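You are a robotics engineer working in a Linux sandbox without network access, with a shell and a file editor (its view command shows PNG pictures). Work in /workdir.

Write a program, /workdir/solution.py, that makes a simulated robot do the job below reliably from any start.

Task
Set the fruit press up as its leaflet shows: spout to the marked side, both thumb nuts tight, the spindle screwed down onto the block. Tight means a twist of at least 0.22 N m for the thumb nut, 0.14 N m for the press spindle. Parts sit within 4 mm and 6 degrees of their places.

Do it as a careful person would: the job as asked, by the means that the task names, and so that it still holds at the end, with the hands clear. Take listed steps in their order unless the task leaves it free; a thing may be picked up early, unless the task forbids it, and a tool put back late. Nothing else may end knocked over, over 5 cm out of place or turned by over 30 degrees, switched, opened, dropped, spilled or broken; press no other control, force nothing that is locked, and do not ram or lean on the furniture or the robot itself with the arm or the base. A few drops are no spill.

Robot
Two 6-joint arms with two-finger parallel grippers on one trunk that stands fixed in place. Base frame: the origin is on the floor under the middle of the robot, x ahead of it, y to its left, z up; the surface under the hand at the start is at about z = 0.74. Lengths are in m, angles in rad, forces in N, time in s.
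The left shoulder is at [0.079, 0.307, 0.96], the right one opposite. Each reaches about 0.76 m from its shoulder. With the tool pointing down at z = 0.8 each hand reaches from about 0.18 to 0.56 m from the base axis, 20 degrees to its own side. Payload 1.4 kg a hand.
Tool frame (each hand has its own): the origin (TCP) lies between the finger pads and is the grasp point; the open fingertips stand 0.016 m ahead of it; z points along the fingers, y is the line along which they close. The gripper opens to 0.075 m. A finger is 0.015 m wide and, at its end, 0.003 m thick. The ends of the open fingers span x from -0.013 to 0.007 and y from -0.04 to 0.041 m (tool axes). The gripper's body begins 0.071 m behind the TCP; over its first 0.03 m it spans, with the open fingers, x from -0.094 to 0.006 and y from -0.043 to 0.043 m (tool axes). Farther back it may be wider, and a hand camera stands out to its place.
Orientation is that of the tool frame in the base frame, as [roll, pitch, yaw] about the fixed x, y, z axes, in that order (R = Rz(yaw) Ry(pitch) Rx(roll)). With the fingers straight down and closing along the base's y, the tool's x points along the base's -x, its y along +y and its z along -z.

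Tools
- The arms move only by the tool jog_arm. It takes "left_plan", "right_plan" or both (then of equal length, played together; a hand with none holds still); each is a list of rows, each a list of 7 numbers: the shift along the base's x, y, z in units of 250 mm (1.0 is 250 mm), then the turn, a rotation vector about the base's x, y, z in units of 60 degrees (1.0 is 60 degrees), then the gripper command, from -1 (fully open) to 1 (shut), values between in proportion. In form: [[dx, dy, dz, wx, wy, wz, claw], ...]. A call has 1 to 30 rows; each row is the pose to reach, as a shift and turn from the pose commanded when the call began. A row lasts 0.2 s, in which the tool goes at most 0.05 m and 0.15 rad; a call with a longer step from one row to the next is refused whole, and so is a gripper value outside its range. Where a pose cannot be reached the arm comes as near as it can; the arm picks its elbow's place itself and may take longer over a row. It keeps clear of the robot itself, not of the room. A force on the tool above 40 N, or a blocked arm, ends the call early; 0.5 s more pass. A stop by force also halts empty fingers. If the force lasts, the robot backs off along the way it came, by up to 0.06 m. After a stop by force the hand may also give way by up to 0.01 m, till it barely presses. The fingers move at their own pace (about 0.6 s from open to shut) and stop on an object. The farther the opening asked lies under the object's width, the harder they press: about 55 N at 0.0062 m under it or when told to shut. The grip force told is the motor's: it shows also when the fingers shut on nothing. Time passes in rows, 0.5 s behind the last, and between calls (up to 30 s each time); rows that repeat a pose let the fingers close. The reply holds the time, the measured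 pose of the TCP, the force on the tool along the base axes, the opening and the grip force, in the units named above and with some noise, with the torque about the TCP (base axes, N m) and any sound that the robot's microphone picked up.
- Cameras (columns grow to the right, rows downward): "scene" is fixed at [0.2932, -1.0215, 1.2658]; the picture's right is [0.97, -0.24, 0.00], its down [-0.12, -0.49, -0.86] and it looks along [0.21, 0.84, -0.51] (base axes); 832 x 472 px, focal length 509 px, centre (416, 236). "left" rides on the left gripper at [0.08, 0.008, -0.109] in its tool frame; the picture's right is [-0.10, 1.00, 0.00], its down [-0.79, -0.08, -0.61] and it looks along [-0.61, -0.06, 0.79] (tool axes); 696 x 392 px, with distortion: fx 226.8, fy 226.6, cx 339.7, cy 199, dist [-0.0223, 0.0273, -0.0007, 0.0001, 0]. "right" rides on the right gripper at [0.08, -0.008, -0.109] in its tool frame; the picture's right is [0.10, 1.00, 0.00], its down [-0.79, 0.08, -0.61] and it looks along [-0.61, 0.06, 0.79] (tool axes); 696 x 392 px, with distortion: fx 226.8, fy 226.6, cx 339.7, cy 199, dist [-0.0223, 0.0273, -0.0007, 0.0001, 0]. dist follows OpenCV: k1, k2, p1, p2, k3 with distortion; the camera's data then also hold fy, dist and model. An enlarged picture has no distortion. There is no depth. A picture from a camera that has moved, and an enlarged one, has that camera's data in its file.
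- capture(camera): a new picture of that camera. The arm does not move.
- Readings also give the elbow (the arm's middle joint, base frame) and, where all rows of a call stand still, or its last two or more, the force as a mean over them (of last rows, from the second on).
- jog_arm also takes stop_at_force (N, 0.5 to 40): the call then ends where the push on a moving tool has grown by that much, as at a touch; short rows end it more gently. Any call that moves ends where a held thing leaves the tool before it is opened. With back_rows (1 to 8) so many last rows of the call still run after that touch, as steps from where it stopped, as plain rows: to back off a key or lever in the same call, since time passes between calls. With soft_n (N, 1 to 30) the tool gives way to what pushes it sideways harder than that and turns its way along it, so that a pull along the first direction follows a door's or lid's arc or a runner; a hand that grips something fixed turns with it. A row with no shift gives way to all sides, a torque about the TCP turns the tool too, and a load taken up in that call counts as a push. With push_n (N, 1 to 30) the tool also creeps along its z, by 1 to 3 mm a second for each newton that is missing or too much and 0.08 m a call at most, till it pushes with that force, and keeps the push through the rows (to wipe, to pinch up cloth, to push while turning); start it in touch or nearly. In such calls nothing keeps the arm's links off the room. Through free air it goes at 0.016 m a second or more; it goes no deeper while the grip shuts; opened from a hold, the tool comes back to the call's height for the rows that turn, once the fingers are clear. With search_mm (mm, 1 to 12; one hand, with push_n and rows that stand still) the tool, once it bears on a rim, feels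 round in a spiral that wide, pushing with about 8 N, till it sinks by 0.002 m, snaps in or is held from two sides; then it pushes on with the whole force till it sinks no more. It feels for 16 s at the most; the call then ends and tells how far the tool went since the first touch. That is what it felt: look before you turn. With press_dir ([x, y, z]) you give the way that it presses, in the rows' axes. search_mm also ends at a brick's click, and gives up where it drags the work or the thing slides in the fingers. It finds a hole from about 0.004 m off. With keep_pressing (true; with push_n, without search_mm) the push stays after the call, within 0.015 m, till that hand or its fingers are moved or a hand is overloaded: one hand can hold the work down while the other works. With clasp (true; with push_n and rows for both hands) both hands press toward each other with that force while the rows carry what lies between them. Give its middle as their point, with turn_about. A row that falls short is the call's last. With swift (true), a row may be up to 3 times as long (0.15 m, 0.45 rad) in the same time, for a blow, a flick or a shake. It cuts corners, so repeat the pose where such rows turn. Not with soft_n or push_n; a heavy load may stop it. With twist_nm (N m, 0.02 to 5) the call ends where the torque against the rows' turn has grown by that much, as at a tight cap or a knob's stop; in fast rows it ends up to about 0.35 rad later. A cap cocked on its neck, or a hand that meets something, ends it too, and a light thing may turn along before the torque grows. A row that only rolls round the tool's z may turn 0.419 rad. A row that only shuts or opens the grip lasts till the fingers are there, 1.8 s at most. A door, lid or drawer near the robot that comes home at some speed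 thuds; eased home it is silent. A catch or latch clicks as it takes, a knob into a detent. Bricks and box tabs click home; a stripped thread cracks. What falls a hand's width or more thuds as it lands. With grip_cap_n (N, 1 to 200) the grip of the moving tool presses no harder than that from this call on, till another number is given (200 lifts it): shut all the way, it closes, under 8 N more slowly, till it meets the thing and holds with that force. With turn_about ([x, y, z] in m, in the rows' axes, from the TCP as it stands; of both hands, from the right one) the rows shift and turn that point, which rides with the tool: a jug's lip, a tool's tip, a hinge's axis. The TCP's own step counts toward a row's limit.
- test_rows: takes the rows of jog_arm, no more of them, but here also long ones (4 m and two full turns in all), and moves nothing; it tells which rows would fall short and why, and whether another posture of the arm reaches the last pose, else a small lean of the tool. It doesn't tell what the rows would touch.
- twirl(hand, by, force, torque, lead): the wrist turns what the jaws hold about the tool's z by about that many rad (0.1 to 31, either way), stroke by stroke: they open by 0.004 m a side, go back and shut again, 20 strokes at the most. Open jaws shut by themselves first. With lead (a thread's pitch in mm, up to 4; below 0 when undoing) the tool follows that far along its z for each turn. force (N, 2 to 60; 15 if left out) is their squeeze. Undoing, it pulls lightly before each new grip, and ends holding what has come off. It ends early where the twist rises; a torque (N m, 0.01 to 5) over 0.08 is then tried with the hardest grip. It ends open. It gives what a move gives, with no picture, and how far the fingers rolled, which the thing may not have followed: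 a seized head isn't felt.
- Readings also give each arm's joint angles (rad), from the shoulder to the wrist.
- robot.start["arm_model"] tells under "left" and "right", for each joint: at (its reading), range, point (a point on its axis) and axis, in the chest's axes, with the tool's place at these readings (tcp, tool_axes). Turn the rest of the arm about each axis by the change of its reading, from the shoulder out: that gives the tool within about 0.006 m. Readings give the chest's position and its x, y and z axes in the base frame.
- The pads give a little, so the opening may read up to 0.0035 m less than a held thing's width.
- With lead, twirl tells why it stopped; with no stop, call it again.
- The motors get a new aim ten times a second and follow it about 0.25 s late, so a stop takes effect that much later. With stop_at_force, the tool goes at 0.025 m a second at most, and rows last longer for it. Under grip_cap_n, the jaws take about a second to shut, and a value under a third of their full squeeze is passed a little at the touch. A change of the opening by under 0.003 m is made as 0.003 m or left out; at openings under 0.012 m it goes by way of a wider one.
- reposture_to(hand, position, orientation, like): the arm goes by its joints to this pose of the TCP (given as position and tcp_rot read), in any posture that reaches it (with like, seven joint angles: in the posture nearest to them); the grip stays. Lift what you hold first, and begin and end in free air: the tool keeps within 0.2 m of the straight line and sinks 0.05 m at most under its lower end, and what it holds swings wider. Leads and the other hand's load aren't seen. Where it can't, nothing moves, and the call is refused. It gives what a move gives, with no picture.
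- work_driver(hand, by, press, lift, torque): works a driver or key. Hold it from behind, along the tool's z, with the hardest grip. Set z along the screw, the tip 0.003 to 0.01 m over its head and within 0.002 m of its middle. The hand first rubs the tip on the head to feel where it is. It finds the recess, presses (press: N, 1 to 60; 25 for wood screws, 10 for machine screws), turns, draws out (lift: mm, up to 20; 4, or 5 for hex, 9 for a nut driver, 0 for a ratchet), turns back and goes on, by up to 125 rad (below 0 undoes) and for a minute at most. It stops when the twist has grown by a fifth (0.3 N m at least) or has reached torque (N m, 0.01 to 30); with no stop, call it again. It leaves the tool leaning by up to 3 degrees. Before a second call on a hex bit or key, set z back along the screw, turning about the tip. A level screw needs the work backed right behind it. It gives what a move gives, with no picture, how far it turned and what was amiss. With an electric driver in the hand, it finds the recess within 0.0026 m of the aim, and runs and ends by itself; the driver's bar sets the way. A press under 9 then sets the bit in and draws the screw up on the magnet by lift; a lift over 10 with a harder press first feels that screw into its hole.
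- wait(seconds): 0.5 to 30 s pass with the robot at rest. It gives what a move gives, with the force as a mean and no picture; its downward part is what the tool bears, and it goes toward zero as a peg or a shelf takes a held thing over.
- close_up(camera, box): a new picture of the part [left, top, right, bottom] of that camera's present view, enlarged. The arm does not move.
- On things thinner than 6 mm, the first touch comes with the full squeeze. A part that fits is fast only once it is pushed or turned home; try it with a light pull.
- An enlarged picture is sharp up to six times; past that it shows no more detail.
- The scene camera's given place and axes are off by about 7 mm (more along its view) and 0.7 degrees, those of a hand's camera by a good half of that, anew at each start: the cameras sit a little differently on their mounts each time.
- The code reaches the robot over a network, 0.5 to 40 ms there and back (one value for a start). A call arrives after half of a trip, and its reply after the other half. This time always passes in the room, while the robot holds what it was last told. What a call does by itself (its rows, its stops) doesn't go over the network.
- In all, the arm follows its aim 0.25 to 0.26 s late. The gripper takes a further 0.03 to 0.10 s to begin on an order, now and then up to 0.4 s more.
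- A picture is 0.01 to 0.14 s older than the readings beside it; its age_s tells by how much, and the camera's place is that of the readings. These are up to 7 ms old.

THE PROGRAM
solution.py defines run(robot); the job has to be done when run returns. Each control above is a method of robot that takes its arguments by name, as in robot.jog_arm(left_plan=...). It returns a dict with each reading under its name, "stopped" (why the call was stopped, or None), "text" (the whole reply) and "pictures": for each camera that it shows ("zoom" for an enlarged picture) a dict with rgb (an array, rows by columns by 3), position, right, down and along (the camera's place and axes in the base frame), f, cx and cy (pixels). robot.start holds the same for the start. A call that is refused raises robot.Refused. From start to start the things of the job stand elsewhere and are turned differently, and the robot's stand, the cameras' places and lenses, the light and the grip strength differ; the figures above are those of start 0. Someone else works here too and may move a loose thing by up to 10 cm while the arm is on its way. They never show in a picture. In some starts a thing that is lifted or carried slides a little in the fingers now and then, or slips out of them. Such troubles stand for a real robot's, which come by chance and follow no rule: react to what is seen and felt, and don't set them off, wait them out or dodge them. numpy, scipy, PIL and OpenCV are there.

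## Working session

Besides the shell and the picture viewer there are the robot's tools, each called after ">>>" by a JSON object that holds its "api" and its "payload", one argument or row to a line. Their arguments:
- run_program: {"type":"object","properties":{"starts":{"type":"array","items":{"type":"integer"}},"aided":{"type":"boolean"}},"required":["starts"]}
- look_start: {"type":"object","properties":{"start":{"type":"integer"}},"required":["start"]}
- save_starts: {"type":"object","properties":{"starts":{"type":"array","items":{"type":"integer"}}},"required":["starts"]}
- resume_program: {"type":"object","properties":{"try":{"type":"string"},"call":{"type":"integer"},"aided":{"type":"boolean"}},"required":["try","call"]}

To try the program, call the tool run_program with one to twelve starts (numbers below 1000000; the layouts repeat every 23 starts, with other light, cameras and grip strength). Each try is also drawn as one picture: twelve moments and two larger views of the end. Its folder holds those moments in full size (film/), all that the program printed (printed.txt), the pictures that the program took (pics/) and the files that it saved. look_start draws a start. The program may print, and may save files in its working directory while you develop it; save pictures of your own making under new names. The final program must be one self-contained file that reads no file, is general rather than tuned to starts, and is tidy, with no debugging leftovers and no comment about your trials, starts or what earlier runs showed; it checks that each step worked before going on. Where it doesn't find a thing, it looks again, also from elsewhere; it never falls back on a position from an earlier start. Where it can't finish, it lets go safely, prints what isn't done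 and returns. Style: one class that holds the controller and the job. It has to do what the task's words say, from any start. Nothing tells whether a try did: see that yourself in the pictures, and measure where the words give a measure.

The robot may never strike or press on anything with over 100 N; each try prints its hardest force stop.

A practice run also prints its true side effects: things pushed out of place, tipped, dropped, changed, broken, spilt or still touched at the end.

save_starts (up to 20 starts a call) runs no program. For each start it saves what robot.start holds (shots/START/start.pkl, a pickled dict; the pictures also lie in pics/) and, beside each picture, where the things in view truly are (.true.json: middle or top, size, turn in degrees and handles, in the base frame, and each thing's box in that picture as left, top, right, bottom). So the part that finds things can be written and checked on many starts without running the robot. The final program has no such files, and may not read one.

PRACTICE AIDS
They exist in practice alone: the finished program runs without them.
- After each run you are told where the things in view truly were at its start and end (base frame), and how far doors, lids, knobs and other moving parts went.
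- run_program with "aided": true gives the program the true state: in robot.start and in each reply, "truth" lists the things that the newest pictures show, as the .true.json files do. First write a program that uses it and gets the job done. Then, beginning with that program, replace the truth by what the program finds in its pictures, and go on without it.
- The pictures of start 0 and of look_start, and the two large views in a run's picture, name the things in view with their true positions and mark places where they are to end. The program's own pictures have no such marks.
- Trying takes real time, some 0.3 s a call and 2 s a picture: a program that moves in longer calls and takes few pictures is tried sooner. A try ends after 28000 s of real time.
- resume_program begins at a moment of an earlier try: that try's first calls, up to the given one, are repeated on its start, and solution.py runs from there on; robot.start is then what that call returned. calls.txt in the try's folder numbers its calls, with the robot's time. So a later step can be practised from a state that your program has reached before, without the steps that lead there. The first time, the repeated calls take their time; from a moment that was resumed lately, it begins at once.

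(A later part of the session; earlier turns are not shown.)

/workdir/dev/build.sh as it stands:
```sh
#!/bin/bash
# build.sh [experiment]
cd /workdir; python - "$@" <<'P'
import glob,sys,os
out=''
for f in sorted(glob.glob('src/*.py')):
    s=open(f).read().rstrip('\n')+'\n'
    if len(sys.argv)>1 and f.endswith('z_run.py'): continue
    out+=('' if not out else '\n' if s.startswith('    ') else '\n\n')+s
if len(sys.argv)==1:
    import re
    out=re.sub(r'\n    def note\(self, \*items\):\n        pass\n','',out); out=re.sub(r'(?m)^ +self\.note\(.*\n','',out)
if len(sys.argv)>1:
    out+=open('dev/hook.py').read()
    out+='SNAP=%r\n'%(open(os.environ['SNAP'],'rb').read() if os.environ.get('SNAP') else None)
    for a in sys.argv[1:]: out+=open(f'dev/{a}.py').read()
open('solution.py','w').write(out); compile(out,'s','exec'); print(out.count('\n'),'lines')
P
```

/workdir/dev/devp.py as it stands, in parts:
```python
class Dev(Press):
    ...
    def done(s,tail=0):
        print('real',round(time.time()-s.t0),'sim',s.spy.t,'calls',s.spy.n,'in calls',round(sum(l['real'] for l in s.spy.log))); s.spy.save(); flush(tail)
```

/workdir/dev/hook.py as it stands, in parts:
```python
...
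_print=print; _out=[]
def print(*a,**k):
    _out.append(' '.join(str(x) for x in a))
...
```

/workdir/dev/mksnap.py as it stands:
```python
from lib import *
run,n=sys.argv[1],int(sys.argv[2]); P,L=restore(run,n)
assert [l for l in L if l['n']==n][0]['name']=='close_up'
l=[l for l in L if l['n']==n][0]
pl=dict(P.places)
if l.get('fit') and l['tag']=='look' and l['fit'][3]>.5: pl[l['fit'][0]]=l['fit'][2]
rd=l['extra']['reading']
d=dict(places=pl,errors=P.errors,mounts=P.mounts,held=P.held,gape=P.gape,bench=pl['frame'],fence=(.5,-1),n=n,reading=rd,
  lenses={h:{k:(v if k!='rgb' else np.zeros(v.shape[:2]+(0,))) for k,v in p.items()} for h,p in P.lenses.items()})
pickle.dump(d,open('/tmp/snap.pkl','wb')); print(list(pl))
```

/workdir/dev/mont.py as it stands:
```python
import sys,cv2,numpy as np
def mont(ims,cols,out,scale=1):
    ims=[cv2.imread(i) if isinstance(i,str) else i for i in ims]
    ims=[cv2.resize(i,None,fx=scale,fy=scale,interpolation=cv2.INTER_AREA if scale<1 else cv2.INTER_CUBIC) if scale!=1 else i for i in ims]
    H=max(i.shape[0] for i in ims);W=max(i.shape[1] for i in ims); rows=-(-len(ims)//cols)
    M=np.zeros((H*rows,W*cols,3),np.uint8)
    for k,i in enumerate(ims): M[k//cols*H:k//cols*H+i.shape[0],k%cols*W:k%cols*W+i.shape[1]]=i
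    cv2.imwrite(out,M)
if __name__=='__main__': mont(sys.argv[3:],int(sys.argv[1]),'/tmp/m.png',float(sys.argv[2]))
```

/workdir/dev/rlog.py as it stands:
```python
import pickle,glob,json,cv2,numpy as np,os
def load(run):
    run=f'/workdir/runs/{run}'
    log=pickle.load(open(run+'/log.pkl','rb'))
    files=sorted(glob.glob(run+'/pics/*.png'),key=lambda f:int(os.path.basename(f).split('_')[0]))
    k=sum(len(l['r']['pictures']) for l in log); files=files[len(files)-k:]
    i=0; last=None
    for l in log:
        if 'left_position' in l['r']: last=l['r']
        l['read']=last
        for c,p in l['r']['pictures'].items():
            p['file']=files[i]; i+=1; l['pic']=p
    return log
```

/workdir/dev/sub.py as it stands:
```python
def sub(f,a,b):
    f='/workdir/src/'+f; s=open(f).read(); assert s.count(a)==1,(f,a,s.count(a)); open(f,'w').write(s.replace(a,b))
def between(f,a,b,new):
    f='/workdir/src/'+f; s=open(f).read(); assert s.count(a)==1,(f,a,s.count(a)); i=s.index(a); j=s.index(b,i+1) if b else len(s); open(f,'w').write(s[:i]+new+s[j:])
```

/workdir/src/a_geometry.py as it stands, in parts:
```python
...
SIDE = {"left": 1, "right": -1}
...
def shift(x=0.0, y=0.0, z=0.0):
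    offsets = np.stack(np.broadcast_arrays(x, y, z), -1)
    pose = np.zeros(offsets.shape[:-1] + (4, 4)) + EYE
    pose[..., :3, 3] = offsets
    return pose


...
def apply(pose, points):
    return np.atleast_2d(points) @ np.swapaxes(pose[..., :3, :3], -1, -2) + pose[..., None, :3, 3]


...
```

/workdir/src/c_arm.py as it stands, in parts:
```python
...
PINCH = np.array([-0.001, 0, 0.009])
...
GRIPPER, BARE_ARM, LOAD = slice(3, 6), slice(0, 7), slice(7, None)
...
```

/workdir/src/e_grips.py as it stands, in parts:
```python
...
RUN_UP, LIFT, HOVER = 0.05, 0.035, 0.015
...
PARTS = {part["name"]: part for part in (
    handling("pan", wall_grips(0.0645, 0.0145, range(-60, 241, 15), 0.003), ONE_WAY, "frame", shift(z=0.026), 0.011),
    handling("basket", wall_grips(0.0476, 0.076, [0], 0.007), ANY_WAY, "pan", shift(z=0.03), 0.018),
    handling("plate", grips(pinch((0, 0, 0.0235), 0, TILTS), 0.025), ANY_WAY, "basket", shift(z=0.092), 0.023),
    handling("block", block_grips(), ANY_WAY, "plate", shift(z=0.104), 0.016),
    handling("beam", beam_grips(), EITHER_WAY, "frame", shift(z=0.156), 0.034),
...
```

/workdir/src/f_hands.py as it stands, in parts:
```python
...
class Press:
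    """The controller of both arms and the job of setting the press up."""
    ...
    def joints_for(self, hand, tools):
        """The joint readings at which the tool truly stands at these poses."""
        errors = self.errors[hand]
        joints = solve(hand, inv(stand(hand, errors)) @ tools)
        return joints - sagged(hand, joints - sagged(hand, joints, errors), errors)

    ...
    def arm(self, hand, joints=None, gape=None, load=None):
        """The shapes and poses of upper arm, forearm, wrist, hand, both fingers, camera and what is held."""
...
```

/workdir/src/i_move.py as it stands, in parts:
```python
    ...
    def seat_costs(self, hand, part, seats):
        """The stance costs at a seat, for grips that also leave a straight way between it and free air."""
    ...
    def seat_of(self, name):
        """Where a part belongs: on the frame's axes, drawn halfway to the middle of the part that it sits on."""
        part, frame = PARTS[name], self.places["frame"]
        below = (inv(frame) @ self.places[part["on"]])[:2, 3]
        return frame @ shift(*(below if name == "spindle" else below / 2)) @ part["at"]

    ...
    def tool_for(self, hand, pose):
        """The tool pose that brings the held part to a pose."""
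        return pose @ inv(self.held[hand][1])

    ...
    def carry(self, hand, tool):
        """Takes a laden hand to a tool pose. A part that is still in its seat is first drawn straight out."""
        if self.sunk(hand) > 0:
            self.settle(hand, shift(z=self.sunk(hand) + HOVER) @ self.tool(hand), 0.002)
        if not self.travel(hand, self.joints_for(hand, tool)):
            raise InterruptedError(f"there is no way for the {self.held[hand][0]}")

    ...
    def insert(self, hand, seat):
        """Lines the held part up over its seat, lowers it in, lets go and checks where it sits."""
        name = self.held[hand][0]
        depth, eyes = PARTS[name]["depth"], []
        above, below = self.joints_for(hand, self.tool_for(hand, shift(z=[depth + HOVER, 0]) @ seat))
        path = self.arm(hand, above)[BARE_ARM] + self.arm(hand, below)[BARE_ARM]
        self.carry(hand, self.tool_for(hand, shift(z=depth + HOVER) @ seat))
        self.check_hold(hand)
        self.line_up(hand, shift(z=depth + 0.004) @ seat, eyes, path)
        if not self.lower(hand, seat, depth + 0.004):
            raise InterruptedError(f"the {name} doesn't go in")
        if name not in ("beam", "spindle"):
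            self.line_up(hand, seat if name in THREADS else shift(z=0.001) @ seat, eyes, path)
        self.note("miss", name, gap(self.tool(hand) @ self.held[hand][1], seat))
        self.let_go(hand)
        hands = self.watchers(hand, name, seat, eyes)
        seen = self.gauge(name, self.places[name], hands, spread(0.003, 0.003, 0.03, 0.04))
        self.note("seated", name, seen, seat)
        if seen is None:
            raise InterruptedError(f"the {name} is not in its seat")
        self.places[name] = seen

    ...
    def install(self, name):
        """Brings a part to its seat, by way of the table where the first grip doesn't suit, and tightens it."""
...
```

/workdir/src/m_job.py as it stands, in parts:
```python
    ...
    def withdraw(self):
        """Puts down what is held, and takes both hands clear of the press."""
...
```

```bash
cd /workdir/dev; python - <<'P'
from sub import *
sub('i_move.py','''        above, below = self.joints_for(hand, self.tool_for(hand, shift(z=[depth + HOVER, 0]) @ seat))
        path = self.arm(hand, above)[BARE_ARM] + self.arm(hand, below)[BARE_ARM]
        self.carry(hand, self.tool_for(hand, shift(z=depth + HOVER) @ seat))
''','''        ends = self.tool_for(hand, shift(z=[depth + HOVER, 0]) @ seat)
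        path = [body for joints in self.joints_for(hand, ends) for body in self.arm(hand, joints)[BARE_ARM]]
        self.carry(hand, ends[0])
''')
P
cat > e17.py <<'P'
def run(robot):
    p=Dev(robot)
    try:
        p.install('beam'); print('DONE')
    except Exception: print(traceback.format_exc())
    finally:
        for l in _out:
            if any(k in l for k in('miss','caught','plan','Trying','text','stopped','Trace','DONE','took','seated')): _print(l[:150] if l[:5]!='Trace' else l[-400:])
        p.withdraw(); p.done(1)
P
python mksnap.py 040_start157 537; cd ..; SNAP=/tmp/snap.pkl dev/build.sh devp e17
```

```text
['frame', 'leaflet', 'rest', 'nut 1', 'nut 2', 'spindle', 'pan', 'basket', 'plate', 'block']
2046 lines
```

>>> {"api": "resume_program", "payload": {
  "try": "040_start157",
  "call": 537,
  "aided": true
}}

```text
start 157: the program ran to its end; ended at 1060 s after 279 calls; force stops 0; side effects: none; picture: runs/041_start157/film.png
truly, at the start (base frame, m): juice pan middle [0.514, 0.3, 0.751], turned -63.0 degrees; slatted press basket middle [0.667, -0.15, 0.782], turned -179.0 degrees; pressing plate middle [0.5, 0.531, 0.754], turned -180.0 degrees; packing block middle [0.355, 0.08, 0.756], turned 135.0 degrees; cross beam middle [0.607, -0.339, 0.751], turned 122.0 degrees; thumb nut middle [0.474, -0.19, 0.793], turned -111.0 degrees; thumb nut middle [0.456, -0.236, 0.793], turned -111.0 degrees; press spindle middle [0.32, -0.334, 0.748], turned 113.0 degrees; press frame middle [0.545, 0.05, 0.833], turned -90.0 degrees; spindle rest middle [0.454, -0.241, 0.761], turned -111.0 degrees
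truly, at the end (base frame, m): juice pan middle [0.53, 0.051, 0.777], turned -90.0 degrees; slatted press basket middle [0.546, 0.051, 0.812], turned 164.0 degrees; pressing plate middle [0.547, 0.049, 0.846], turned 139.0 degrees; packing block middle [0.546, 0.049, 0.86], turned -145.0 degrees; cross beam middle [0.693, 0.103, 0.751], turned 94.0 degrees; thumb nut middle [0.474, -0.19, 0.793], turned -111.0 degrees; thumb nut middle [0.456, -0.236, 0.793], turned -111.0 degrees; press spindle middle [0.32, -0.334, 0.748], turned 113.0 degrees; spindle rest middle [0.454, -0.241, 0.761], turned -111.0 degrees
 60 heading 87 at 
  [796] text: right hand out of reach, approached as far as the arm can: row 4 (row 4: joint 3 at its end (1 is at the shoulder); short by 0.007 m and
  [797] text: right hand out of reach, approached as far as the arm can: row 7 (row 7: joint 3 at its end (1 is at the shoulder); short by 0.006 m and
Trying again: something holds the right hand up
[798 1031s] plan beam right cost 1.12 final tilt 60 heading 85 at 
  [799] text: right hand out of reach, approached as far as the arm can: row 2 (row 2: joint 3 at its end (1 is at the shoulder); short by 0.004 m and
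  [800] text: right hand out of reach, approached as far as the arm can: row 6 (row 6: joint 3 at its end (1 is at the shoulder); short by 0.004 m and
  [801] text: right hand out of reach, approached as far as the arm can: row 5 (row 5: joint 3 at its end (1 is at the shoulder); short by 0.003 m and
Trying again: something holds the right hand up
  [803] text: right hand out of reach, approached as far as the arm can: row 3 (row 3: joint 3 at its end (1 is at the shoulder); short by 0.016 m and
Trying again: something holds the right hand up
[804 1039s] plan beam right cost 1.12 final tilt 60 heading 85 at 
  [805] text: right hand out of reach, approached as far as the arm can: row 2 (row 2: joint 3 at its end (1 is at the shoulder); short by 0.006 m and
  [806] text: right hand out of reach, approached as far as the arm can: row 5 (row 5: joint 3 at its end (1 is at the shoulder); short by 0.003 m and
Trying again: something holds the right hand up
[807 1041s] plan beam right cost 1.13 final tilt 60 heading 86 at 
  [808] text: right hand out of reach, approached as far as the arm can: row 2 (row 2: joint 3 at its end (1 is at the shoulder); short by 0.005 m and
  [809] text: right hand out of reach, approached as far as the arm can: row 5 (row 5: joint 3 at its end (1 is at the shoulder); short by 0.004 m and
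Trying again: something holds the right hand up
  [811] text: right hand out of reach, approached as far as the arm can: row 2 (row 2: joint 3 at its end (1 is at the shoulder); short by 0.006 m and
Trying again: something holds the right hand up
Traceback (most recent call last):
  File "solution.py", line 2041, in run
    p.install('beam'); print('DONE')
    ~~~~~~~~~^^^^^^^^
  File "solution.py", line 1806, in install
    raise RuntimeError(f"the {name} didn't get to its place")
RuntimeError: the beam didn't get to its place

real 625 sim 1060.2 calls 816 in calls 563
```

```bash
cd /workdir; grep -v " lead " runs/041_start157/dev.txt | grep -v -E "bearing" | cut -c1-170 | head -150
```

```text
[537 0s] plan beam right cost 1.87 final tilt 50 heading 89 at 
[543 632s] hold right beam 0.57 [-0.2, -0.7, -0.4, -0.9, 0.2, 0.3] 
[545 632s] gauge right beam 0.74 [-0.4, -3.8, 0.7, -0.7, 0.4, -0.1] vs true [3.6, -5.3, 11.8, -0.5, -2.6, -178.5]
[548 635s] gauge left beam 0.18 [-11.3, 1.0, -2.8, 1.7, 1.6, -0.3] vs true [-7.3, -0.6, 8.3, -2.3, 1.2, -178.7]
[548 635s] miss beam [0.3, 2.4, -11.4, 1.7, -0.3, -0.4] F [-4.5, -0.3, -1.4] vs true [3.7, -3.4, 11.4, -0.4, -2.6, -178.6]
[554 640s] gauge right beam 0.57 [-0.5, -3.3, -3.6, -0.0, -0.3, 0.1] vs true [4.0, -4.1, -2.5, 0.7, 0.3, -179.0]
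[556 640s] gauge left beam 0.18 [-6.9, -0.2, -0.7, 1.7, -2.5, 0.7] vs true [-2.4, -1.0, 0.4, 4.1, 2.9, -178.5]
[559 645s] gauge left beam 0.27 [0.4, 1.8, 3.2, 1.0, 0.6, 0.5] vs true [4.9, 1.0, 4.3, -0.8, 1.8, -178.7]
[559 645s] miss beam [-0.2, 1.8, 2.6, -0.2, 0.4, 0.2] F [1.2, 0.4, 1.3] vs true [4.2, -2.8, -2.6, 0.6, 0.3, -179.2]
[564 650s] miss beam [-0.2, 0.6, -34.2, 0.3, -0.4, 0.4] F [3.0, 1.5, 1.2] vs true [4.2, -1.6, -3.8, -0.7, -0.5, -179.4]
[565 651s] miss beam [0.9, 0.8, -30.1, 0.3, -0.5, 0.2] F [2.4, 0.3, 0.1] vs true [3.1, -1.8, -7.9, -0.8, -0.5, -179.2]
[566 652s] miss beam [0.6, 0.7, -28.4, 0.2, -0.0, 0.2] F [-2.1, -0.4, -0.9] vs true [3.4, -1.7, -9.6, -0.0, -0.3, -179.2]
[567 653s] miss beam [-0.1, -0.2, -21.1, -0.1, 0.0, -0.0] F [1.1, 0.6, -0.3] vs true [4.1, -0.8, -16.9, 0.0, 0.1, -179.0]
[568 655s] miss beam [-0.7, -0.6, -15.4, -0.2, 0.1, -0.1] F [3.0, 0.4, 0.4] vs true [4.7, -0.4, -22.6, 0.2, 0.3, -178.9]
[569 656s] miss beam [-0.6, 0.1, -8.3, -0.2, 0.2, -0.1] F [3.1, 0.3, 0.9] vs true [4.6, -1.1, -29.7, 0.3, 0.3, -178.9]
[570 657s] miss beam [0.5, -0.7, -5.8, -0.2, 0.2, -0.2] F [0.8, -0.1, 0.5] vs true [3.5, -0.3, -32.2, 0.3, 0.3, -178.8]
[571 659s] miss beam [-0.2, -0.3, 0.7, -0.2, 0.2, -0.1] F [0.5, -0.3, 0.4] vs true [4.2, -0.7, -38.7, 0.3, 0.3, -178.9]
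[571 659s] miss beam [-0.2, -0.3, 0.7, -0.2, 0.2, -0.1] F [0.5, -0.3, 0.4] vs true [4.2, -0.7, -38.7, 0.3, 0.3, -178.9]
[576 663s] gauge right beam 0.37 [-10.0, 0.3, 3.0, 0.6, -0.7, -3.9] vs true [-3.2, 7.0, -22.3, -3.7, -4.9, 178.1]
[578 663s] gauge left beam 0.25 [-0.5, -5.4, -0.4, 1.2, -0.8, -0.7] vs true [6.3, 1.4, -25.8, 3.8, 6.0, -178.5]
[581 668s] gauge left beam 0.27 [6.0, -0.1, 1.7, 0.6, 0.0, -0.1] vs true [12.8, 6.7, -23.6, 2.5, 5.0, -177.9]
[581 668s] seated beam None
Trying again: the beam is not in its seat
[584 674s] look left beam 0.26 [-20.5, 24.2, -1.3, -0.0, 0.0, 1.7] vs true [-13.8, 30.8, -26.6, 2.5, 4.1, -176.2]
[586 678s] look left beam 0.31 [34.6, -13.3, 1.0, 0.0, -0.0, -3.3] vs true [41.5, -6.4, -24.4, -2.7, -4.1, 178.7]
[589 686s] look right beam 0.24 [2.0, -16.6, -4.0, -0.2, -0.1, -6.0] vs true [8.9, -9.8, -29.4, -2.8, -3.6, 176.0]
[592 694s] look left beam 0.36 [28.3, -33.5, 8.6, 8.2, -4.4, 2.4] vs true [35.4, -26.6, -16.8, 9.3, 16.6, -174.5]
[594 698s] look left beam 0.29 [-38.7, 25.0, 0.5, 2.4, 1.7, 3.5] vs true [-32.0, 31.5, -24.8, -0.2, 7.9, -174.3]
[597 707s] look right beam 0.34 [9.9, 4.3, -3.8, 6.9, 1.7, 0.7] vs true [16.7, 11.1, -29.2, -0.1, 14.8, -176.8]
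[601 715s] scan left beam 0.0 0.73 [ 0.4905 -0.0222  0.765 ] 
[602 715s] scan left beam 0.3 0.66 [0.5237 0.137  0.7619] 
[606 723s] scan right beam 0.25 0.64 [ 0.4976 -0.0487  0.7666] 
[607 723s] scan right beam 0.26 0.27 [0.5161 0.0269 0.7601] 
[610 725s] scan left beam 0.71 1.0 [0.3486 0.0502 0.737 ] vs true [-193.4, 0.6, -197.0, -0.2, -0.3, -19.4]
[613 732s] look left beam 0.73 [-0.6, 0.3, 1.2, -0.1, -0.1, 0.1] vs true [-194.0, 0.9, -195.9, -0.3, -0.4, -19.3]
[613 732s] plan beam left cost 5.94 final tilt 0 heading -111 at [-0.     0.     0.012]
[615 736s] look left beam 0.67 [0.1, 0.8, 1.8, 0.0, 0.0, -0.0] vs true [-193.9, 1.7, -194.1, -0.2, -0.4, -19.3]
[617 738s] look left beam 0.66 [0.1, 0.2, -0.2, 0.0, 0.0, 0.2] vs true [-193.8, 1.9, -194.2, -0.2, -0.4, -19.2]
[622 743s] took left beam 0.036
[625 746s] hold left beam 0.62 [0.0, -0.0, -0.7, 0.4, -0.4, -0.3] 
[625 746s] plan beam left cost 5.93 stage [0.3964 0.2218] tilt 0 heading 60 at 
[631 784s] hold left beam 0.59 [-0.1, -0.3, -1.0, -0.3, 0.2, -0.1] 
[637 792s] look left beam 0.68 [-1.7, 0.3, -0.2, -0.1, 0.0, -0.0] vs true [0.8, -0.3, -0.2, -0.1, 0.0, -0.0]
[637 792s] plan beam right cost 4.15 final tilt 50 heading 60 at [-0.06   0.     0.012]
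[640 800s] look right beam 0.67 [-1.5, -0.1, -0.6, -0.0, -0.0, -0.0] vs true [-0.7, -0.4, -0.8, -0.1, 0.0, -0.1]
[642 802s] look right beam 0.66 [-0.4, -0.0, 0.4, 0.2, -0.1, 0.1] vs true [-1.1, -0.4, -0.4, 0.1, -0.1, -0.0]
[646 806s] took right beam 0.0358
  [649] stopped: stopped in row 6 (right hand): the arm was blocked; the commanded pose is now the measured one
Trying again: stopped in row 6 (right hand): the arm was blocked; the commanded pose is now the measured one
[650 811s] hold right beam 0.67 [-0.6, -1.1, -7.6, -3.3, 1.7, 0.2] 
[650 811s] plan beam right cost 1.56 final tilt 54 heading 89 at 
[656 824s] hold right beam 0.62 [0.6, 1.2, -2.3, 0.0, -0.1, -0.4] 
[658 824s] gauge right beam 0.74 [1.3, 1.6, -5.9, -2.3, 0.2, 1.1] vs true [4.6, 2.5, -16.4, -2.4, 0.1, 0.8]
[661 827s] gauge left beam 0.64 [0.1, -1.7, 8.4, 3.9, 0.3, -0.2] vs true [3.4, -0.8, -1.1, 3.8, 0.2, -0.5]
[661 827s] miss beam [-4.4, 5.3, -15.9, -0.6, -0.5, 0.1] F [2.4, 0.1, -3.6] vs true [7.4, -5.3, -4.1, 0.6, 0.5, -0.1]
[666 831s] gauge right beam 0.54 [-4.7, 5.8, 5.4, 6.2, -0.2, -1.0] vs true [0.7, 1.3, -0.2, 5.9, -0.1, -1.0]
[668 831s] gauge left beam 0.65 [0.1, 0.8, 4.3, 5.1, -1.2, -0.4] vs true [5.5, -3.7, -1.3, 4.8, -1.2, -0.4]
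[671 834s] gauge left beam 0.7 [-5.1, 3.7, 3.8, 4.9, -0.5, -0.5] vs true [0.3, -0.8, -1.8, 4.6, -0.4, -0.5]
[671 834s] miss beam [5.5, -2.9, -4.5, -5.0, 0.7, 0.6] F [1.4, -0.5, -4.4] vs true [0.4, -1.2, -0.5, 5.0, -0.6, -0.6]
[680 843s] gauge right beam 0.62 [-3.1, 1.6, 0.3, 0.7, 0.4, -0.3] vs true [1.8, -0.1, 2.8, 0.5, 0.5, -0.2]
[682 843s] gauge left beam 0.57 [-4.0, 1.9, -3.3, -0.0, -0.7, 0.2] vs true [0.9, 0.2, -0.8, -0.2, -0.6, 0.3]
[685 846s] gauge left beam 0.67 [-2.7, 1.1, -5.1, -0.1, -0.6, 0.1] vs true [2.1, 0.4, -0.6, -0.3, -0.5, 0.2]
[685 846s] miss beam [4.8, -2.2, 3.8, 0.0, 0.2, -0.5] F [4.3, 1.9, -2.8] vs true [0.2, 1.2, 2.2, -0.0, -0.2, 0.5]
[695 858s] gauge right beam 0.65 [2.2, -0.0, 4.5, 1.3, 0.9, 1.8] vs true [7.7, 1.6, 7.5, 1.6, 2.0, 2.1]
[697 858s] gauge left beam 0.68 [-3.3, -2.1, -3.6, -0.5, -0.6, -0.3] vs true [2.2, -0.5, -0.6, -0.1, 0.5, 0.0]
[700 860s] gauge left beam 0.71 [-6.6, -1.2, -2.4, -0.2, -0.1, 0.2] vs true [-1.1, 0.4, 0.6, 0.2, 1.0, 0.5]
[700 860s] miss beam [10.0, 1.0, 6.2, -0.8, -1.2, -1.0] F [1.0, 0.6, 0.5] vs true [-0.0, -0.0, 0.8, 0.8, 1.2, 1.0]
  [702] text: right hand out of reach, approached as far as the arm can: row 5 (row 5: the arm can't take that pose from this posture; short by 0.004 m and 0.0 rad)
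[709 874s] miss beam [5.5, -0.9, -38.3, -1.3, 0.3, -0.8] F [-2.2, -1.4, -2.2] vs true [2.5, 1.9, 7.3, 1.3, -0.3, 0.8]
[710 876s] miss beam [5.1, -0.8, -30.7, -0.7, -0.4, -0.5] F [0.7, -0.5, 0.5] vs true [-0.1, 0.8, -0.3, 0.7, 0.4, 0.5]
[711 878s] miss beam [5.5, -0.1, -25.5, -0.2, -1.1, -0.3] F [0.3, -0.5, 0.8] vs true [-1.5, 0.1, -5.5, 0.2, 1.1, 0.3]
[712 880s] miss beam [1.2, 0.8, -27.4, 0.3, -0.1, 0.5] F [-1.5, 0.9, 0.4] vs true [-0.2, -1.8, -0.6, -0.3, 0.1, 0.5]
[713 882s] miss beam [-7.3, -3.3, -48.6, -1.1, 4.0, 0.3] F [-0.2, -0.1, 5.7] vs true [8.3, 2.3, 25.6, 1.1, -4.0, 0.7]
[713 882s] caught 0.0486 0.039
  [717] text: right hand out of reach, approached as far as the arm can: row 7 (row 7: the arm can't take that pose from this posture; short by 0.004 m and 0.0 rad)
[723 901s] miss beam [7.5, 1.0, -46.4, -0.9, 0.2, 0.0] F [5.9, 9.9, -3.4] vs true [-3.5, -3.0, 9.4, 0.8, -0.2, 2.0]
[724 903s] miss beam [7.6, 2.5, -44.2, -0.6, 0.1, 0.1] F [-2.4, 7.3, -5.4] vs true [-3.6, -3.5, 9.2, 0.6, -0.1, 1.9]
[725 905s] miss beam [7.0, 3.1, -39.1, 0.1, -0.1, 0.2] F [-2.8, 6.9, -5.6] vs true [-3.0, -4.1, 5.1, -0.1, 0.1, 1.8]
[726 907s] miss beam [7.2, 5.5, -28.1, 0.7, -1.4, 0.5] F [-0.5, 7.5, -5.5] vs true [-3.2, -5.6, 1.1, -0.7, 1.4, 1.5]
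  [727] text: right hand out of reach, approached as far as the arm can: row 3 (row 3: joint 4 at its end (1 is at the shoulder); short by 0.003 m and 0.0 rad)
[727 908s] miss beam [7.5, 5.7, -26.6, 0.9, -1.7, 0.5] F [2.7, 8.8, -4.4] vs true [-3.5, -5.7, -0.4, -0.8, 1.7, 1.5]
[728 910s] miss beam [7.3, 5.2, -29.5, 0.5, -0.9, 0.2] F [-2.9, 4.6, -4.9] vs true [-3.3, -5.3, 2.5, -0.4, 0.9, 1.8]
[728 910s] caught 0.0295 0.0192
Trying again: something holds the right hand up
[735 920s] hold right beam 0.63 [0.5, 1.4, 5.1, -4.1, 1.9, 0.1] 
  [736] text: right hand out of reach, approached as far as the arm can: row 6 (row 6: joint 3 at its end (1 is at the shoulder); short by 0.003 m and 0.0 rad)
Trying again: something holds the right hand up
[738 924s] hold right beam 0.74 [0.2, 0.9, 0.1, 0.2, -0.0, -0.4] 
[738 924s] plan beam right cost 4.72 final tilt 51 heading 90 at 
  [742] text: right hand out of reach, approached as far as the arm can: row 3 (row 3: joint 3 at its end (1 is at the shoulder); short by 0.003 m and 0.017 rad)
  [744] text: right hand out of reach, approached as far as the arm can: row 3 (row 3: joint 3 at its end (1 is at the shoulder); short by 0.003 m and 0.017 rad)
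[746 946s] hold right beam 0.68 [-0.2, -0.6, -1.9, -0.8, -1.7, 0.7] 
[748 946s] gauge right beam 0.83 [0.8, -0.1, -2.4, 0.2, 1.0, 0.1] vs true [-0.7, -1.4, 9.4, -1.2, 0.1, 0.9]
[751 948s] gauge left beam 0.62 [1.3, 2.4, -10.1, -3.9, 0.5, 0.2] vs true [-0.1, 1.1, -0.3, -5.2, -0.5, 1.0]
[751 948s] miss beam [1.9, -5.2, -3.3, 2.4, -0.1, -2.5] F [3.4, 3.2, -2.6] vs true [-3.9, 5.2, 4.3, -2.4, 0.1, 2.5]
  [752] text: right hand out of reach, approached as far as the arm can: row 4 (row 4: joint 3 at its end (1 is at the shoulder); short by 0.004 m and 0.017 rad)
  [753] text: right hand out of reach, approached as far as the arm can: row 6 (row 6: joint 3 at its end (1 is at the shoulder); short by 0.003 m and 0.017 rad)
  [754] text: right hand out of reach, approached as far as the arm can: row 7 (row 7: joint 3 at its end (1 is at the shoulder); short by 0.004 m and 0.017 rad)
  [755] text: right hand out of reach, approached as far as the arm can: row 6 (row 6: joint 3 at its end (1 is at the shoulder); short by 0.003 m and 0.017 rad)
  [756] text: right hand out of reach, approached as far as the arm can: row 6 (row 6: joint 3 at its end (1 is at the shoulder); short by 0.003 m and 0.017 rad)
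  [757] text: right hand out of reach, approached as far as the arm can: row 7 (row 7: joint 3 at its end (1 is at the shoulder); short by 0.004 m and 0.017 rad)
  [758] text: right hand out of reach, approached as far as the arm can: row 5 (row 5: joint 3 at its end (1 is at the shoulder); short by 0.003 m and 0.0 rad)
  [759] text: right hand out of reach, approached as far as the arm can: row 5 (row 5: joint 3 at its end (1 is at the shoulder); short by 0.003 m and 0.0 rad)
[761 962s] gauge right beam 0.85 [0.5, -6.1, 3.1, -1.8, 0.8, 0.2] vs true [-4.4, 3.8, 8.4, -3.6, 0.9, 2.7]
[763 962s] gauge left beam 0.71 [5.1, -10.7, -5.3, -4.6, 3.3, -2.6] vs true [0.2, -0.8, -0.0, -6.4, 3.6, -0.1]
[766 965s] gauge left beam 0.46 [2.4, -0.5, -7.3, -4.0, 1.0, 1.0] vs true [-2.5, 9.4, 1.1, -5.8, 1.2, 3.5]
[766 965s] miss beam [-17.5, 11.3, 1.6, 6.1, -1.5, 1.7] F [-2.0, 0.1, -5.8] vs true [-3.4, 6.8, 4.4, -6.1, 1.6, 1.3]
  [767] text: right hand out of reach, approached as far as the arm can: row 5 (row 5: joint 3 at its end (1 is at the shoulder); short by 0.003 m and 0.017 rad)
  [768] text: right hand out of reach, approached as far as the arm can: row 5 (row 5: joint 3 at its end (1 is at the shoulder); short by 0.003 m and 0.017 rad)
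  [769] text: right hand out of reach, approached as far as the arm can: row 6 (row 6: joint 3 at its end (1 is at the shoulder); short by 0.004 m and 0.017 rad)
Trying again: something holds the right hand up
[771 972s] hold right beam 0.43 [-0.1, -2.5, -0.2, -0.1, -0.4, 0.7] 
[772 972s] hold right beam 0.75 [2.3, -11.0, 0.5, -1.8, -0.7, 3.5] 
[772 972s] plan beam right cost 1.13 final tilt 59 heading 85 at 
[782 1010s] hold right beam 0.8 [0.6, -0.7, -0.1, 0.1, -0.3, -0.2] 
[784 1010s] gauge right beam 0.85 [-2.3, 0.1, -0.1, -0.2, -0.1, -2.9] vs true [-2.9, 0.1, 0.9, -2.7, 3.0, 1.1]
[787 1012s] gauge left beam 0.75 [2.5, -0.5, -2.4, 1.5, 6.2, -1.8] vs true [1.8, -0.5, -1.3, -0.8, 9.2, 2.4]
[787 1012s] miss beam [1.7, 0.6, -10.8, 1.5, -7.2, -1.5] F [3.8, -0.3, -3.3] vs true [-2.7, 0.4, 0.8, -1.6, 7.2, 0.5]
  [788] text: right hand out of reach, approached as far as the arm can: row 14 (row 14: joint 4 at its end (1 is at the shoulder); short by 0.004 m and 0.035 rad)
  [789] text: right hand out of reach, approached as far as the arm can: row 7 (row 7: joint 4 at its end (1 is at the shoulder); short by 0.004 m and 0.017 rad)
  [790] text: right hand out of reach, approached as far as the arm can: row 6 (row 6: joint 4 at its end (1 is at the shoulder); short by 0.004 m and 0.017 rad)
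  [791] text: right hand out of reach, approached as far as the arm can: row 6 (row 6: joint 4 at its end (1 is at the shoulder); short by 0.004 m and 0.017 rad)
  [792] text: right hand out of reach, approached as far as the arm can: row 6 (row 6: joint 4 at its end (1 is at the shoulder); short by 0.004 m and 0.017 rad)
  [793] text: right hand out of reach, approached as far as the arm can: row 6 (row 6: joint 4 at its end (1 is at the shoulder); short by 0.003 m and 0.017 rad)
Trying again: something holds the right hand up
  [794] stopped: stopped in row 4 (right hand): the arm was blocked; the commanded pose is now the measured one
Trying again: stopped in row 4 (right hand): the arm was blocked; the commanded pose is now the measured one
[795 1026s] hold right beam 0.53 [0.3, -1.2, -0.5, -1.6, -2.0, 1.8] 
[795 1026s] plan beam right cost 1.24 final tilt 60 heading 87 at 
  [796] text: right hand out of reach, approached as far as the arm can: row 4 (row 4: joint 3 at its end (1 is at the shoulder); short by 0.007 m and 0.017 rad)
  [797] text: right hand out of reach, approached as far as the arm can: row 7 (row 7: joint 3 at its end (1 is at the shoulder); short by 0.006 m and 0.017 rad)
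Trying again: something holds the right hand up
[798 1031s] hold right beam 0.82 [0.8, 0.4, -0.2, 0.1, -1.5, 2.5] 
[798 1031s] plan beam right cost 1.12 final tilt 60 heading 85 at 
  [799] text: right hand out of reach, approached as far as the arm can: row 2 (row 2: joint 3 at its end (1 is at the shoulder); short by 0.004 m and 0.017 rad)
  [800] text: right hand out of reach, approached as far as the arm can: row 6 (row 6: joint 3 at its end (1 is at the shoulder); short by 0.004 m and 0.017 rad)
  [801] text: right hand out of reach, approached as far as the arm can: row 5 (row 5: joint 3 at its end (1 is at the shoulder); short by 0.003 m and 0.0 rad)
Trying again: something holds the right hand up
[802 1035s] hold right beam 0.82 [0.5, -0.1, -0.2, -0.1, -0.2, -0.2] 
  [803] text: right hand out of reach, approached as far as the arm can: row 3 (row 3: joint 3 at its end (1 is at the shoulder); short by 0.016 m and 0.087 rad)
Trying again: something holds the right hand up
[804 1039s] hold right beam 0.87 [0.4, 0.2, -0.2, -0.1, -0.0, -0.1] 
[804 1039s] plan beam right cost 1.12 final tilt 60 heading 85 at 
  [805] text: right hand out of reach, approached as far as the arm can: row 2 (row 2: joint 3 at its end (1 is at the shoulder); short by 0.006 m and 0.017 rad)
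  [806] text: right hand out of reach, approached as far as the arm can: row 5 (row 5: joint 3 at its end (1 is at the shoulder); short by 0.003 m and 0.0 rad)
Trying again: something holds the right hand up
[807 1041s] hold right beam 0.85 [0.5, -0.1, -0.1, -0.1, -0.2, -0.3] 
[807 1041s] plan beam right cost 1.13 final tilt 60 heading 86 at 
  [808] text: right hand out of reach, approached as far as the arm can: row 2 (row 2: joint 3 at its end (1 is at the shoulder); short by 0.005 m and 0.017 rad)
  [809] text: right hand out of reach, approached as far as the arm can: row 5 (row 5: joint 3 at its end (1 is at the shoulder); short by 0.004 m and 0.017 rad)
```

View /workdir/runs/041_start157/film.png

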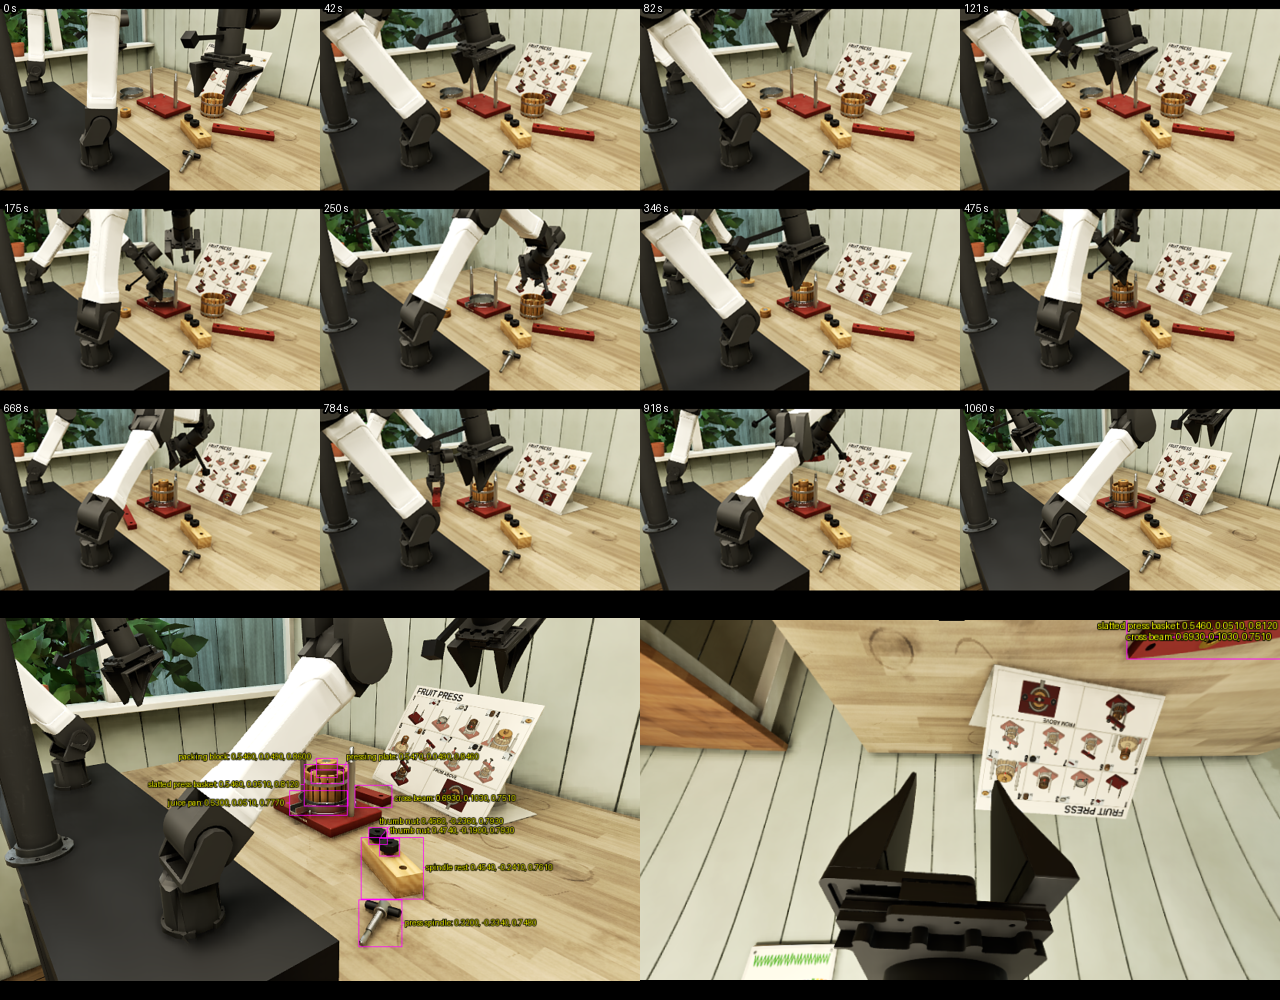

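```bash
cd /workdir/dev; cat cl.py; cat mksnap.py; python - <<'P'
from lib import *
for run,ns in (('040_start157',range(538,546)),('041_start157',list(range(646,650))+list(range(701,716)))):
    for l in load(run):
        if l['n'] in ns and l['name']=='jog_arm':
            r=l['r']; print(l['n'],np.round(r['right_joint angles'],2),np.round(r['right_position'],4),r['right_contact_force'],len(l['args']['right_plan']),np.round(np.array(l['args']['right_plan'][-1][:3])*250,1))
P
```

```text
import pickle,numpy as np,sys
r=sys.argv[1]; a,b=map(int,sys.argv[2:4]); L=pickle.load(open(f'../runs/{r}/log.pkl','rb'))
for l in L:
    if a<=l['n']<=b and l['name']=='jog_arm':
        r=l['r']; h='left' if 'left_plan' in l['args'] else 'right'; p=np.array(l['args'][h+'_plan'])
        o={k:v for k,v in l['args'].items() if 'plan' not in k}
        print(l['n'],h[0],len(p),'d',np.round(p[-1,:3]*250).astype(int).tolist(),np.round(p[-1,3:6]*60).astype(int).tolist(),'g',round(p[-1,6],2),'| pos',np.round(np.array(r[h+'_position'])*1000).astype(int).tolist(),'F',r[h+'_contact_force'],'Mz',r[h+'_moment'][2],'w',r[h+'_grip_width'],r[h+'_grasp_force'],o or '',(r['stopped'] or '')[:60])
from lib import *
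run,n=sys.argv[1],int(sys.argv[2]); P,L=restore(run,n)
assert [l for l in L if l['n']==n][0]['name']=='close_up'
l=[l for l in L if l['n']==n][0]
pl=dict(P.places)
if l.get('fit') and l['tag']=='look' and l['fit'][3]>.5: pl[l['fit'][0]]=l['fit'][2]
rd=l['extra']['reading']
d=dict(places=pl,errors=P.errors,mounts=P.mounts,held=P.held,gape=P.gape,bench=pl['frame'],fence=(.5,-1),n=n,reading=rd,
  lenses={h:{k:(v if k!='rgb' else np.zeros(v.shape[:2]+(0,))) for k,v in p.items()} for h,p in P.lenses.items()})
pickle.dump(d,open('/tmp/snap.pkl','wb')); print(list(pl))
538 [ 0.37  0.91  0.    0.76  1.02  0.76 -1.  ] [ 0.541  -0.0146  0.9552] [-7.1, -2.8, -5.8] 1 [0.6 0.5 0.4]
539 [ 0.37  0.9   0.    0.73  1.03  0.77 -1.  ] [ 0.5427 -0.0138  0.9653] [-3.2, -1.0, -5.3] 3 [0.6 0.1 7.4]
540 [ 0.37  0.9   0.    0.74  1.03  0.77 -1.  ] [ 0.5416 -0.0144  0.9626] [3.0, 0.5, -3.2] 1 [-1.1 -0.7 -2.7]
541 [ 0.37  0.9   0.    0.75  1.03  0.77 -1.  ] [ 0.5409 -0.0156  0.9567] [1.7, 0.3, -3.4] 3 [-0.  -0.1 -3. ]
542 [ 0.37  0.89  0.    0.78  1.    0.77 -1.  ] [ 0.5415 -0.0145  0.9562] [3.1, 2.2, -3.2] 3 [ 0.7  1.1 -0.1]
543 [ 0.37  0.88  0.    0.8   0.98  0.77 -1.  ] [ 0.5423 -0.0146  0.9555] [4.3, 1.9, -1.7] 3 [ 0.1  0.1 -2.6]
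544 [ 0.37  0.87  0.    0.83  0.96  0.77 -1.01] [ 0.5426 -0.0146  0.9549] [3.1, 0.9, -1.8] 4 [-0.7  0.2 -8.9]
545 [ 0.36  0.86  0.    0.89  0.9   0.75 -1.01] [ 0.5423 -0.0135  0.9486] [1.3, -1.0, -2.5] 5 [ -1.    0.3 -15.3]
646 [ 1.01  0.85  0.    1.78 -0.42  1.53  0.  ] [0.35   0.1758 0.7729] [-2.1, -1.3, 2.2] 2 [ 0. -0.  0.]
647 [ 1.01  0.79  0.    1.79 -0.3   1.53 -0.  ] [0.3431 0.1626 0.7809] [-1.4, -2.3, -2.2] 6 [-0.6 -0.4 34.7]
648 [ 1.01  0.78  0.    1.78 -0.27  1.53 -0.  ] [0.3413 0.1621 0.7854] [-0.6, -0.5, -5.4] 6 [ 6.3 12.8 26.7]
649 [ 1.01  0.78  0.    1.78 -0.25  1.52 -0.  ] [0.3385 0.1602 0.7822] [-0.7, -1.1, -1.2] 6 [ 8.1 13.3 22.2]
701 [ 0.37  1.18  0.    0.24  1.35  0.8  -1.02] [ 0.5464 -0.0151  0.9464] [0.9, 0.5, -4.6] 5 [ 3.6 -0.8  5.2]
702 [ 0.38  1.15  0.    0.24  1.34  0.83 -1.01] [ 0.549  -0.0144  0.9584] [0.9, 2.2, -5.7] 5 [ 1.5  1.5 17.8]
703 [ 0.38  1.14  0.    0.26  1.33  0.82 -1.01] [ 0.5485 -0.0147  0.9587] [0.9, 1.4, -4.3] 4 [-1.1  0.8  5.8]
704 [ 0.37  1.14  0.    0.24  1.34  0.81 -1.01] [ 0.5484 -0.0147  0.9636] [1.4, 1.4, -5.7] 3 [-0.6  1.1  5.5]
705 [ 0.37  1.13  0.    0.27  1.32  0.8  -1.02] [ 0.5486 -0.015   0.9625] [0.9, 0.5, -4.3] 5 [-0.5  1.1  0.6]
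706 [ 0.37  1.12  0.    0.27  1.31  0.8  -1.02] [ 0.5495 -0.0136  0.9683] [-0.6, -0.2, -2.9] 5 [-0.7  1.4  1.7]
707 [ 0.37  1.09  0.    0.31  1.3   0.78 -1.02] [ 0.546  -0.0125  0.977 ] [-4.3, -1.6, -4.4] 3 [-1.6  0.  -4.1]
708 [ 0.37  1.06  0.    0.37  1.24  0.78 -1.02] [ 0.5493 -0.0098  0.9772] [-4.3, -1.4, -2.5] 6 [  1.9  -1.1 -12.8]
709 [ 0.37  1.1   0.    0.33  1.28  0.78 -1.03] [ 0.5479 -0.0112  0.9656] [-2.2, -1.4, -2.2] 9 [ -0.4  -3.4 -15.4]
710 [ 0.37  1.15  0.    0.26  1.32  0.78 -1.02] [ 0.5483 -0.0111  0.9584] [0.7, -0.5, 0.5] 7 [ 2.1 -1.5 -6.3]
711 [ 0.37  1.17  0.    0.24  1.33  0.79 -1.02] [ 0.548  -0.0115  0.9535] [0.3, -0.5, 0.8] 6 [ 2.7 -1.2 -1.6]
712 [ 0.38  1.15  0.    0.26  1.31  0.81 -1.01] [ 0.5511 -0.0123  0.9563] [-1.5, 0.9, 0.4] 6 [ 4.8 -0.1 -2.8]
713 [ 0.38  1.08  0.    0.35  1.22  0.81 -1.01] [ 0.5579 -0.009   0.9774] [-0.2, -0.1, 5.7] 8 [  1.7   0.8 -12.6]
714 [ 0.38  1.1   0.    0.37  1.24  0.8  -1.01] [ 0.5523 -0.0095  0.956 ] [1.5, 0.7, 0.9] 4 [ 0.1  4.8 18.2]
715 [ 0.37  1.07  0.    0.38  1.24  0.81 -1.01] [ 0.5516 -0.0122  0.9668] [-4.7, 1.3, -5.0] 9 [-9.2 -6.9 19.7]
```

```bash
cd /workdir/dev; cat > t30.py <<'P'
from lib import *
import types
for r in sys.argv[1:]:
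  L=load(r); l=[l for l in L if l.get('extra') and 'block' in l['extra']['places'] and l['extra']['places']['block'][2,3]>.8][3]
  for dx in (0,.01,.02,.03,.04):
    start=pickle.load(open(f'../shots/0/start.pkl','rb')); P=Press(types.SimpleNamespace(start=start)); P.errors=l['extra']['errors']; P.places=dict(l['extra']['places'])
    for n in ('frame','pan','basket','plate','block'): P.places[n]=shift(-dx)@P.places[n]
    P.bench=P.places['frame']; P.fence=(.5,-1)
    part=PARTS['beam']; o=f"{r} {P.bench[:2,3]}"
    for h in SIDE:
        seats=P.seat_of('beam')@part['seatings']
        C=P.seat_costs(h,part,seats); c=C.min(0)
        x=np.round(apply(part['grips'],PINCH)[:,0,0],3)
        o+=' '+h[0]+' '+' '.join(f"{abs(v):.3f}"[2:]+f":{c[x==v].min():.1f}" for v in (0,-.015,-.03,-.045,-.06))
        i,j=np.unravel_index(np.argmin(C),C.shape); o+=f" e{P.joints_for(h,shift(z=.049)@seats[i]@part['grips'][j])[2]:.2f}"
    print(o)
P
OMP_NUM_THREADS=1 python t30.py 040_start157 040_start155; grep -n "dragg\|side effects" ../runs/040_start157/*.txt | head -3; python - <<'P'
from lib import *
L=load('040_start157'); last=None
for l in L:
    t=[x for x in (l['r'].get('truth') or []) if x['name']=='press frame']
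    if t and (last is None or norm(np.array(t[0]['centre'])-last)>.002): last=np.array(t[0]['centre']); print(l['n'],t[0])
P
```

```text
040_start157 [0.5459 0.0475] l 000:inf 015:inf 030:inf 045:inf 060:inf e0.25 r 000:inf 015:inf 030:5.3 045:3.1 060:2.4 e0.66
040_start157 [0.5359 0.0475] l 000:5.0 015:4.9 030:4.6 045:4.1 060:4.1 e0.57 r 000:4.9 015:2.1 030:2.0 045:1.9 060:2.0 e0.75
040_start157 [0.5259 0.0475] l 000:1.7 015:1.7 030:1.9 045:1.9 060:2.1 e0.69 r 000:1.7 015:1.6 030:1.7 045:1.7 060:1.8 e0.77
040_start157 [0.5159 0.0475] l 000:1.3 015:1.4 030:1.6 045:1.7 060:1.9 e0.83 r 000:1.4 015:1.4 030:1.5 045:1.5 060:1.7 e0.82
040_start157 [0.5059 0.0475] l 000:1.2 015:1.3 030:1.5 045:1.5 060:1.7 e0.94 r 000:1.2 015:1.3 030:1.4 045:1.5 060:1.6 e0.93
040_start155 [ 0.5475 -0.0509] l 000:inf 015:inf 030:inf 045:inf 060:inf e0.24 r 000:5.2 015:5.1 030:5.2 045:5.2 060:5.4 e0.50
040_start155 [ 0.5375 -0.0509] l 000:inf 015:inf 030:inf 045:5.2 060:2.7 e0.61 r 000:1.7 015:1.8 030:1.9 045:2.0 060:2.2 e0.67
040_start155 [ 0.5275 -0.0509] l 000:inf 015:4.5 030:2.2 045:2.0 060:2.1 e0.71 r 000:1.4 015:1.5 030:1.6 045:1.7 060:1.9 e0.81
040_start155 [ 0.5175 -0.0509] l 000:1.8 015:1.7 030:1.8 045:1.7 060:1.8 e0.72 r 000:1.2 015:1.3 030:1.5 045:1.6 060:1.7 e0.92
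040_start155 [ 0.5075 -0.0509] l 000:1.4 015:1.4 030:1.6 045:1.6 060:1.7 e0.85 r 000:1.1 015:1.2 030:1.3 045:1.5 060:1.7 e1.02
13 {'name': 'press frame', 'centre': [0.545, 0.05, 0.833], 'size': [0.224, 0.16, 0.187], 'yaw': -90.0, 'tilt': 0, 'foot_top_z': [0.74, 0.927]}
650 {'name': 'press frame', 'centre': [0.534, 0.044, 0.833], 'size': [0.224, 0.16, 0.187], 'yaw': -97.0, 'tilt': 0, 'foot_top_z': [0.74, 0.927]}
651 {'name': 'press frame', 'centre': [0.526, 0.05, 0.834], 'size': [0.224, 0.16, 0.187], 'yaw': -102.0, 'tilt': 0, 'foot_top_z': [0.74, 0.928]}
654 {'name': 'press frame', 'centre': [0.539, 0.037, 0.833], 'size': [0.224, 0.16, 0.187], 'yaw': -93.0, 'tilt': 0, 'foot_top_z': [0.74, 0.927]}
826 {'name': 'press frame', 'centre': [0.496, 0.012, 0.833], 'size': [0.224, 0.16, 0.187], 'yaw': -78.0, 'tilt': 0, 'foot_top_z': [0.74, 0.927]}
827 {'name': 'press frame', 'centre': [0.489, 0.004, 0.833], 'size': [0.224, 0.16, 0.187], 'yaw': -76.0, 'tilt': 0, 'foot_top_z': [0.74, 0.927]}
828 {'name': 'press frame', 'centre': [0.485, -0.002, 0.833], 'size': [0.224, 0.16, 0.187], 'yaw': -74.0, 'tilt': 0, 'foot_top_z': [0.74, 0.927]}
829 {'name': 'press frame', 'centre': [0.484, -0.004, 0.833], 'size': [0.224, 0.16, 0.187], 'yaw': -74.0, 'tilt': 0, 'foot_top_z': [0.74, 0.927]}
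835 {'name': 'press frame', 'centre': [0.478, -0.001, 0.833], 'size': [0.224, 0.16, 0.187], 'yaw': -77.0, 'tilt': 0, 'foot_top_z': [0.74, 0.927]}
```

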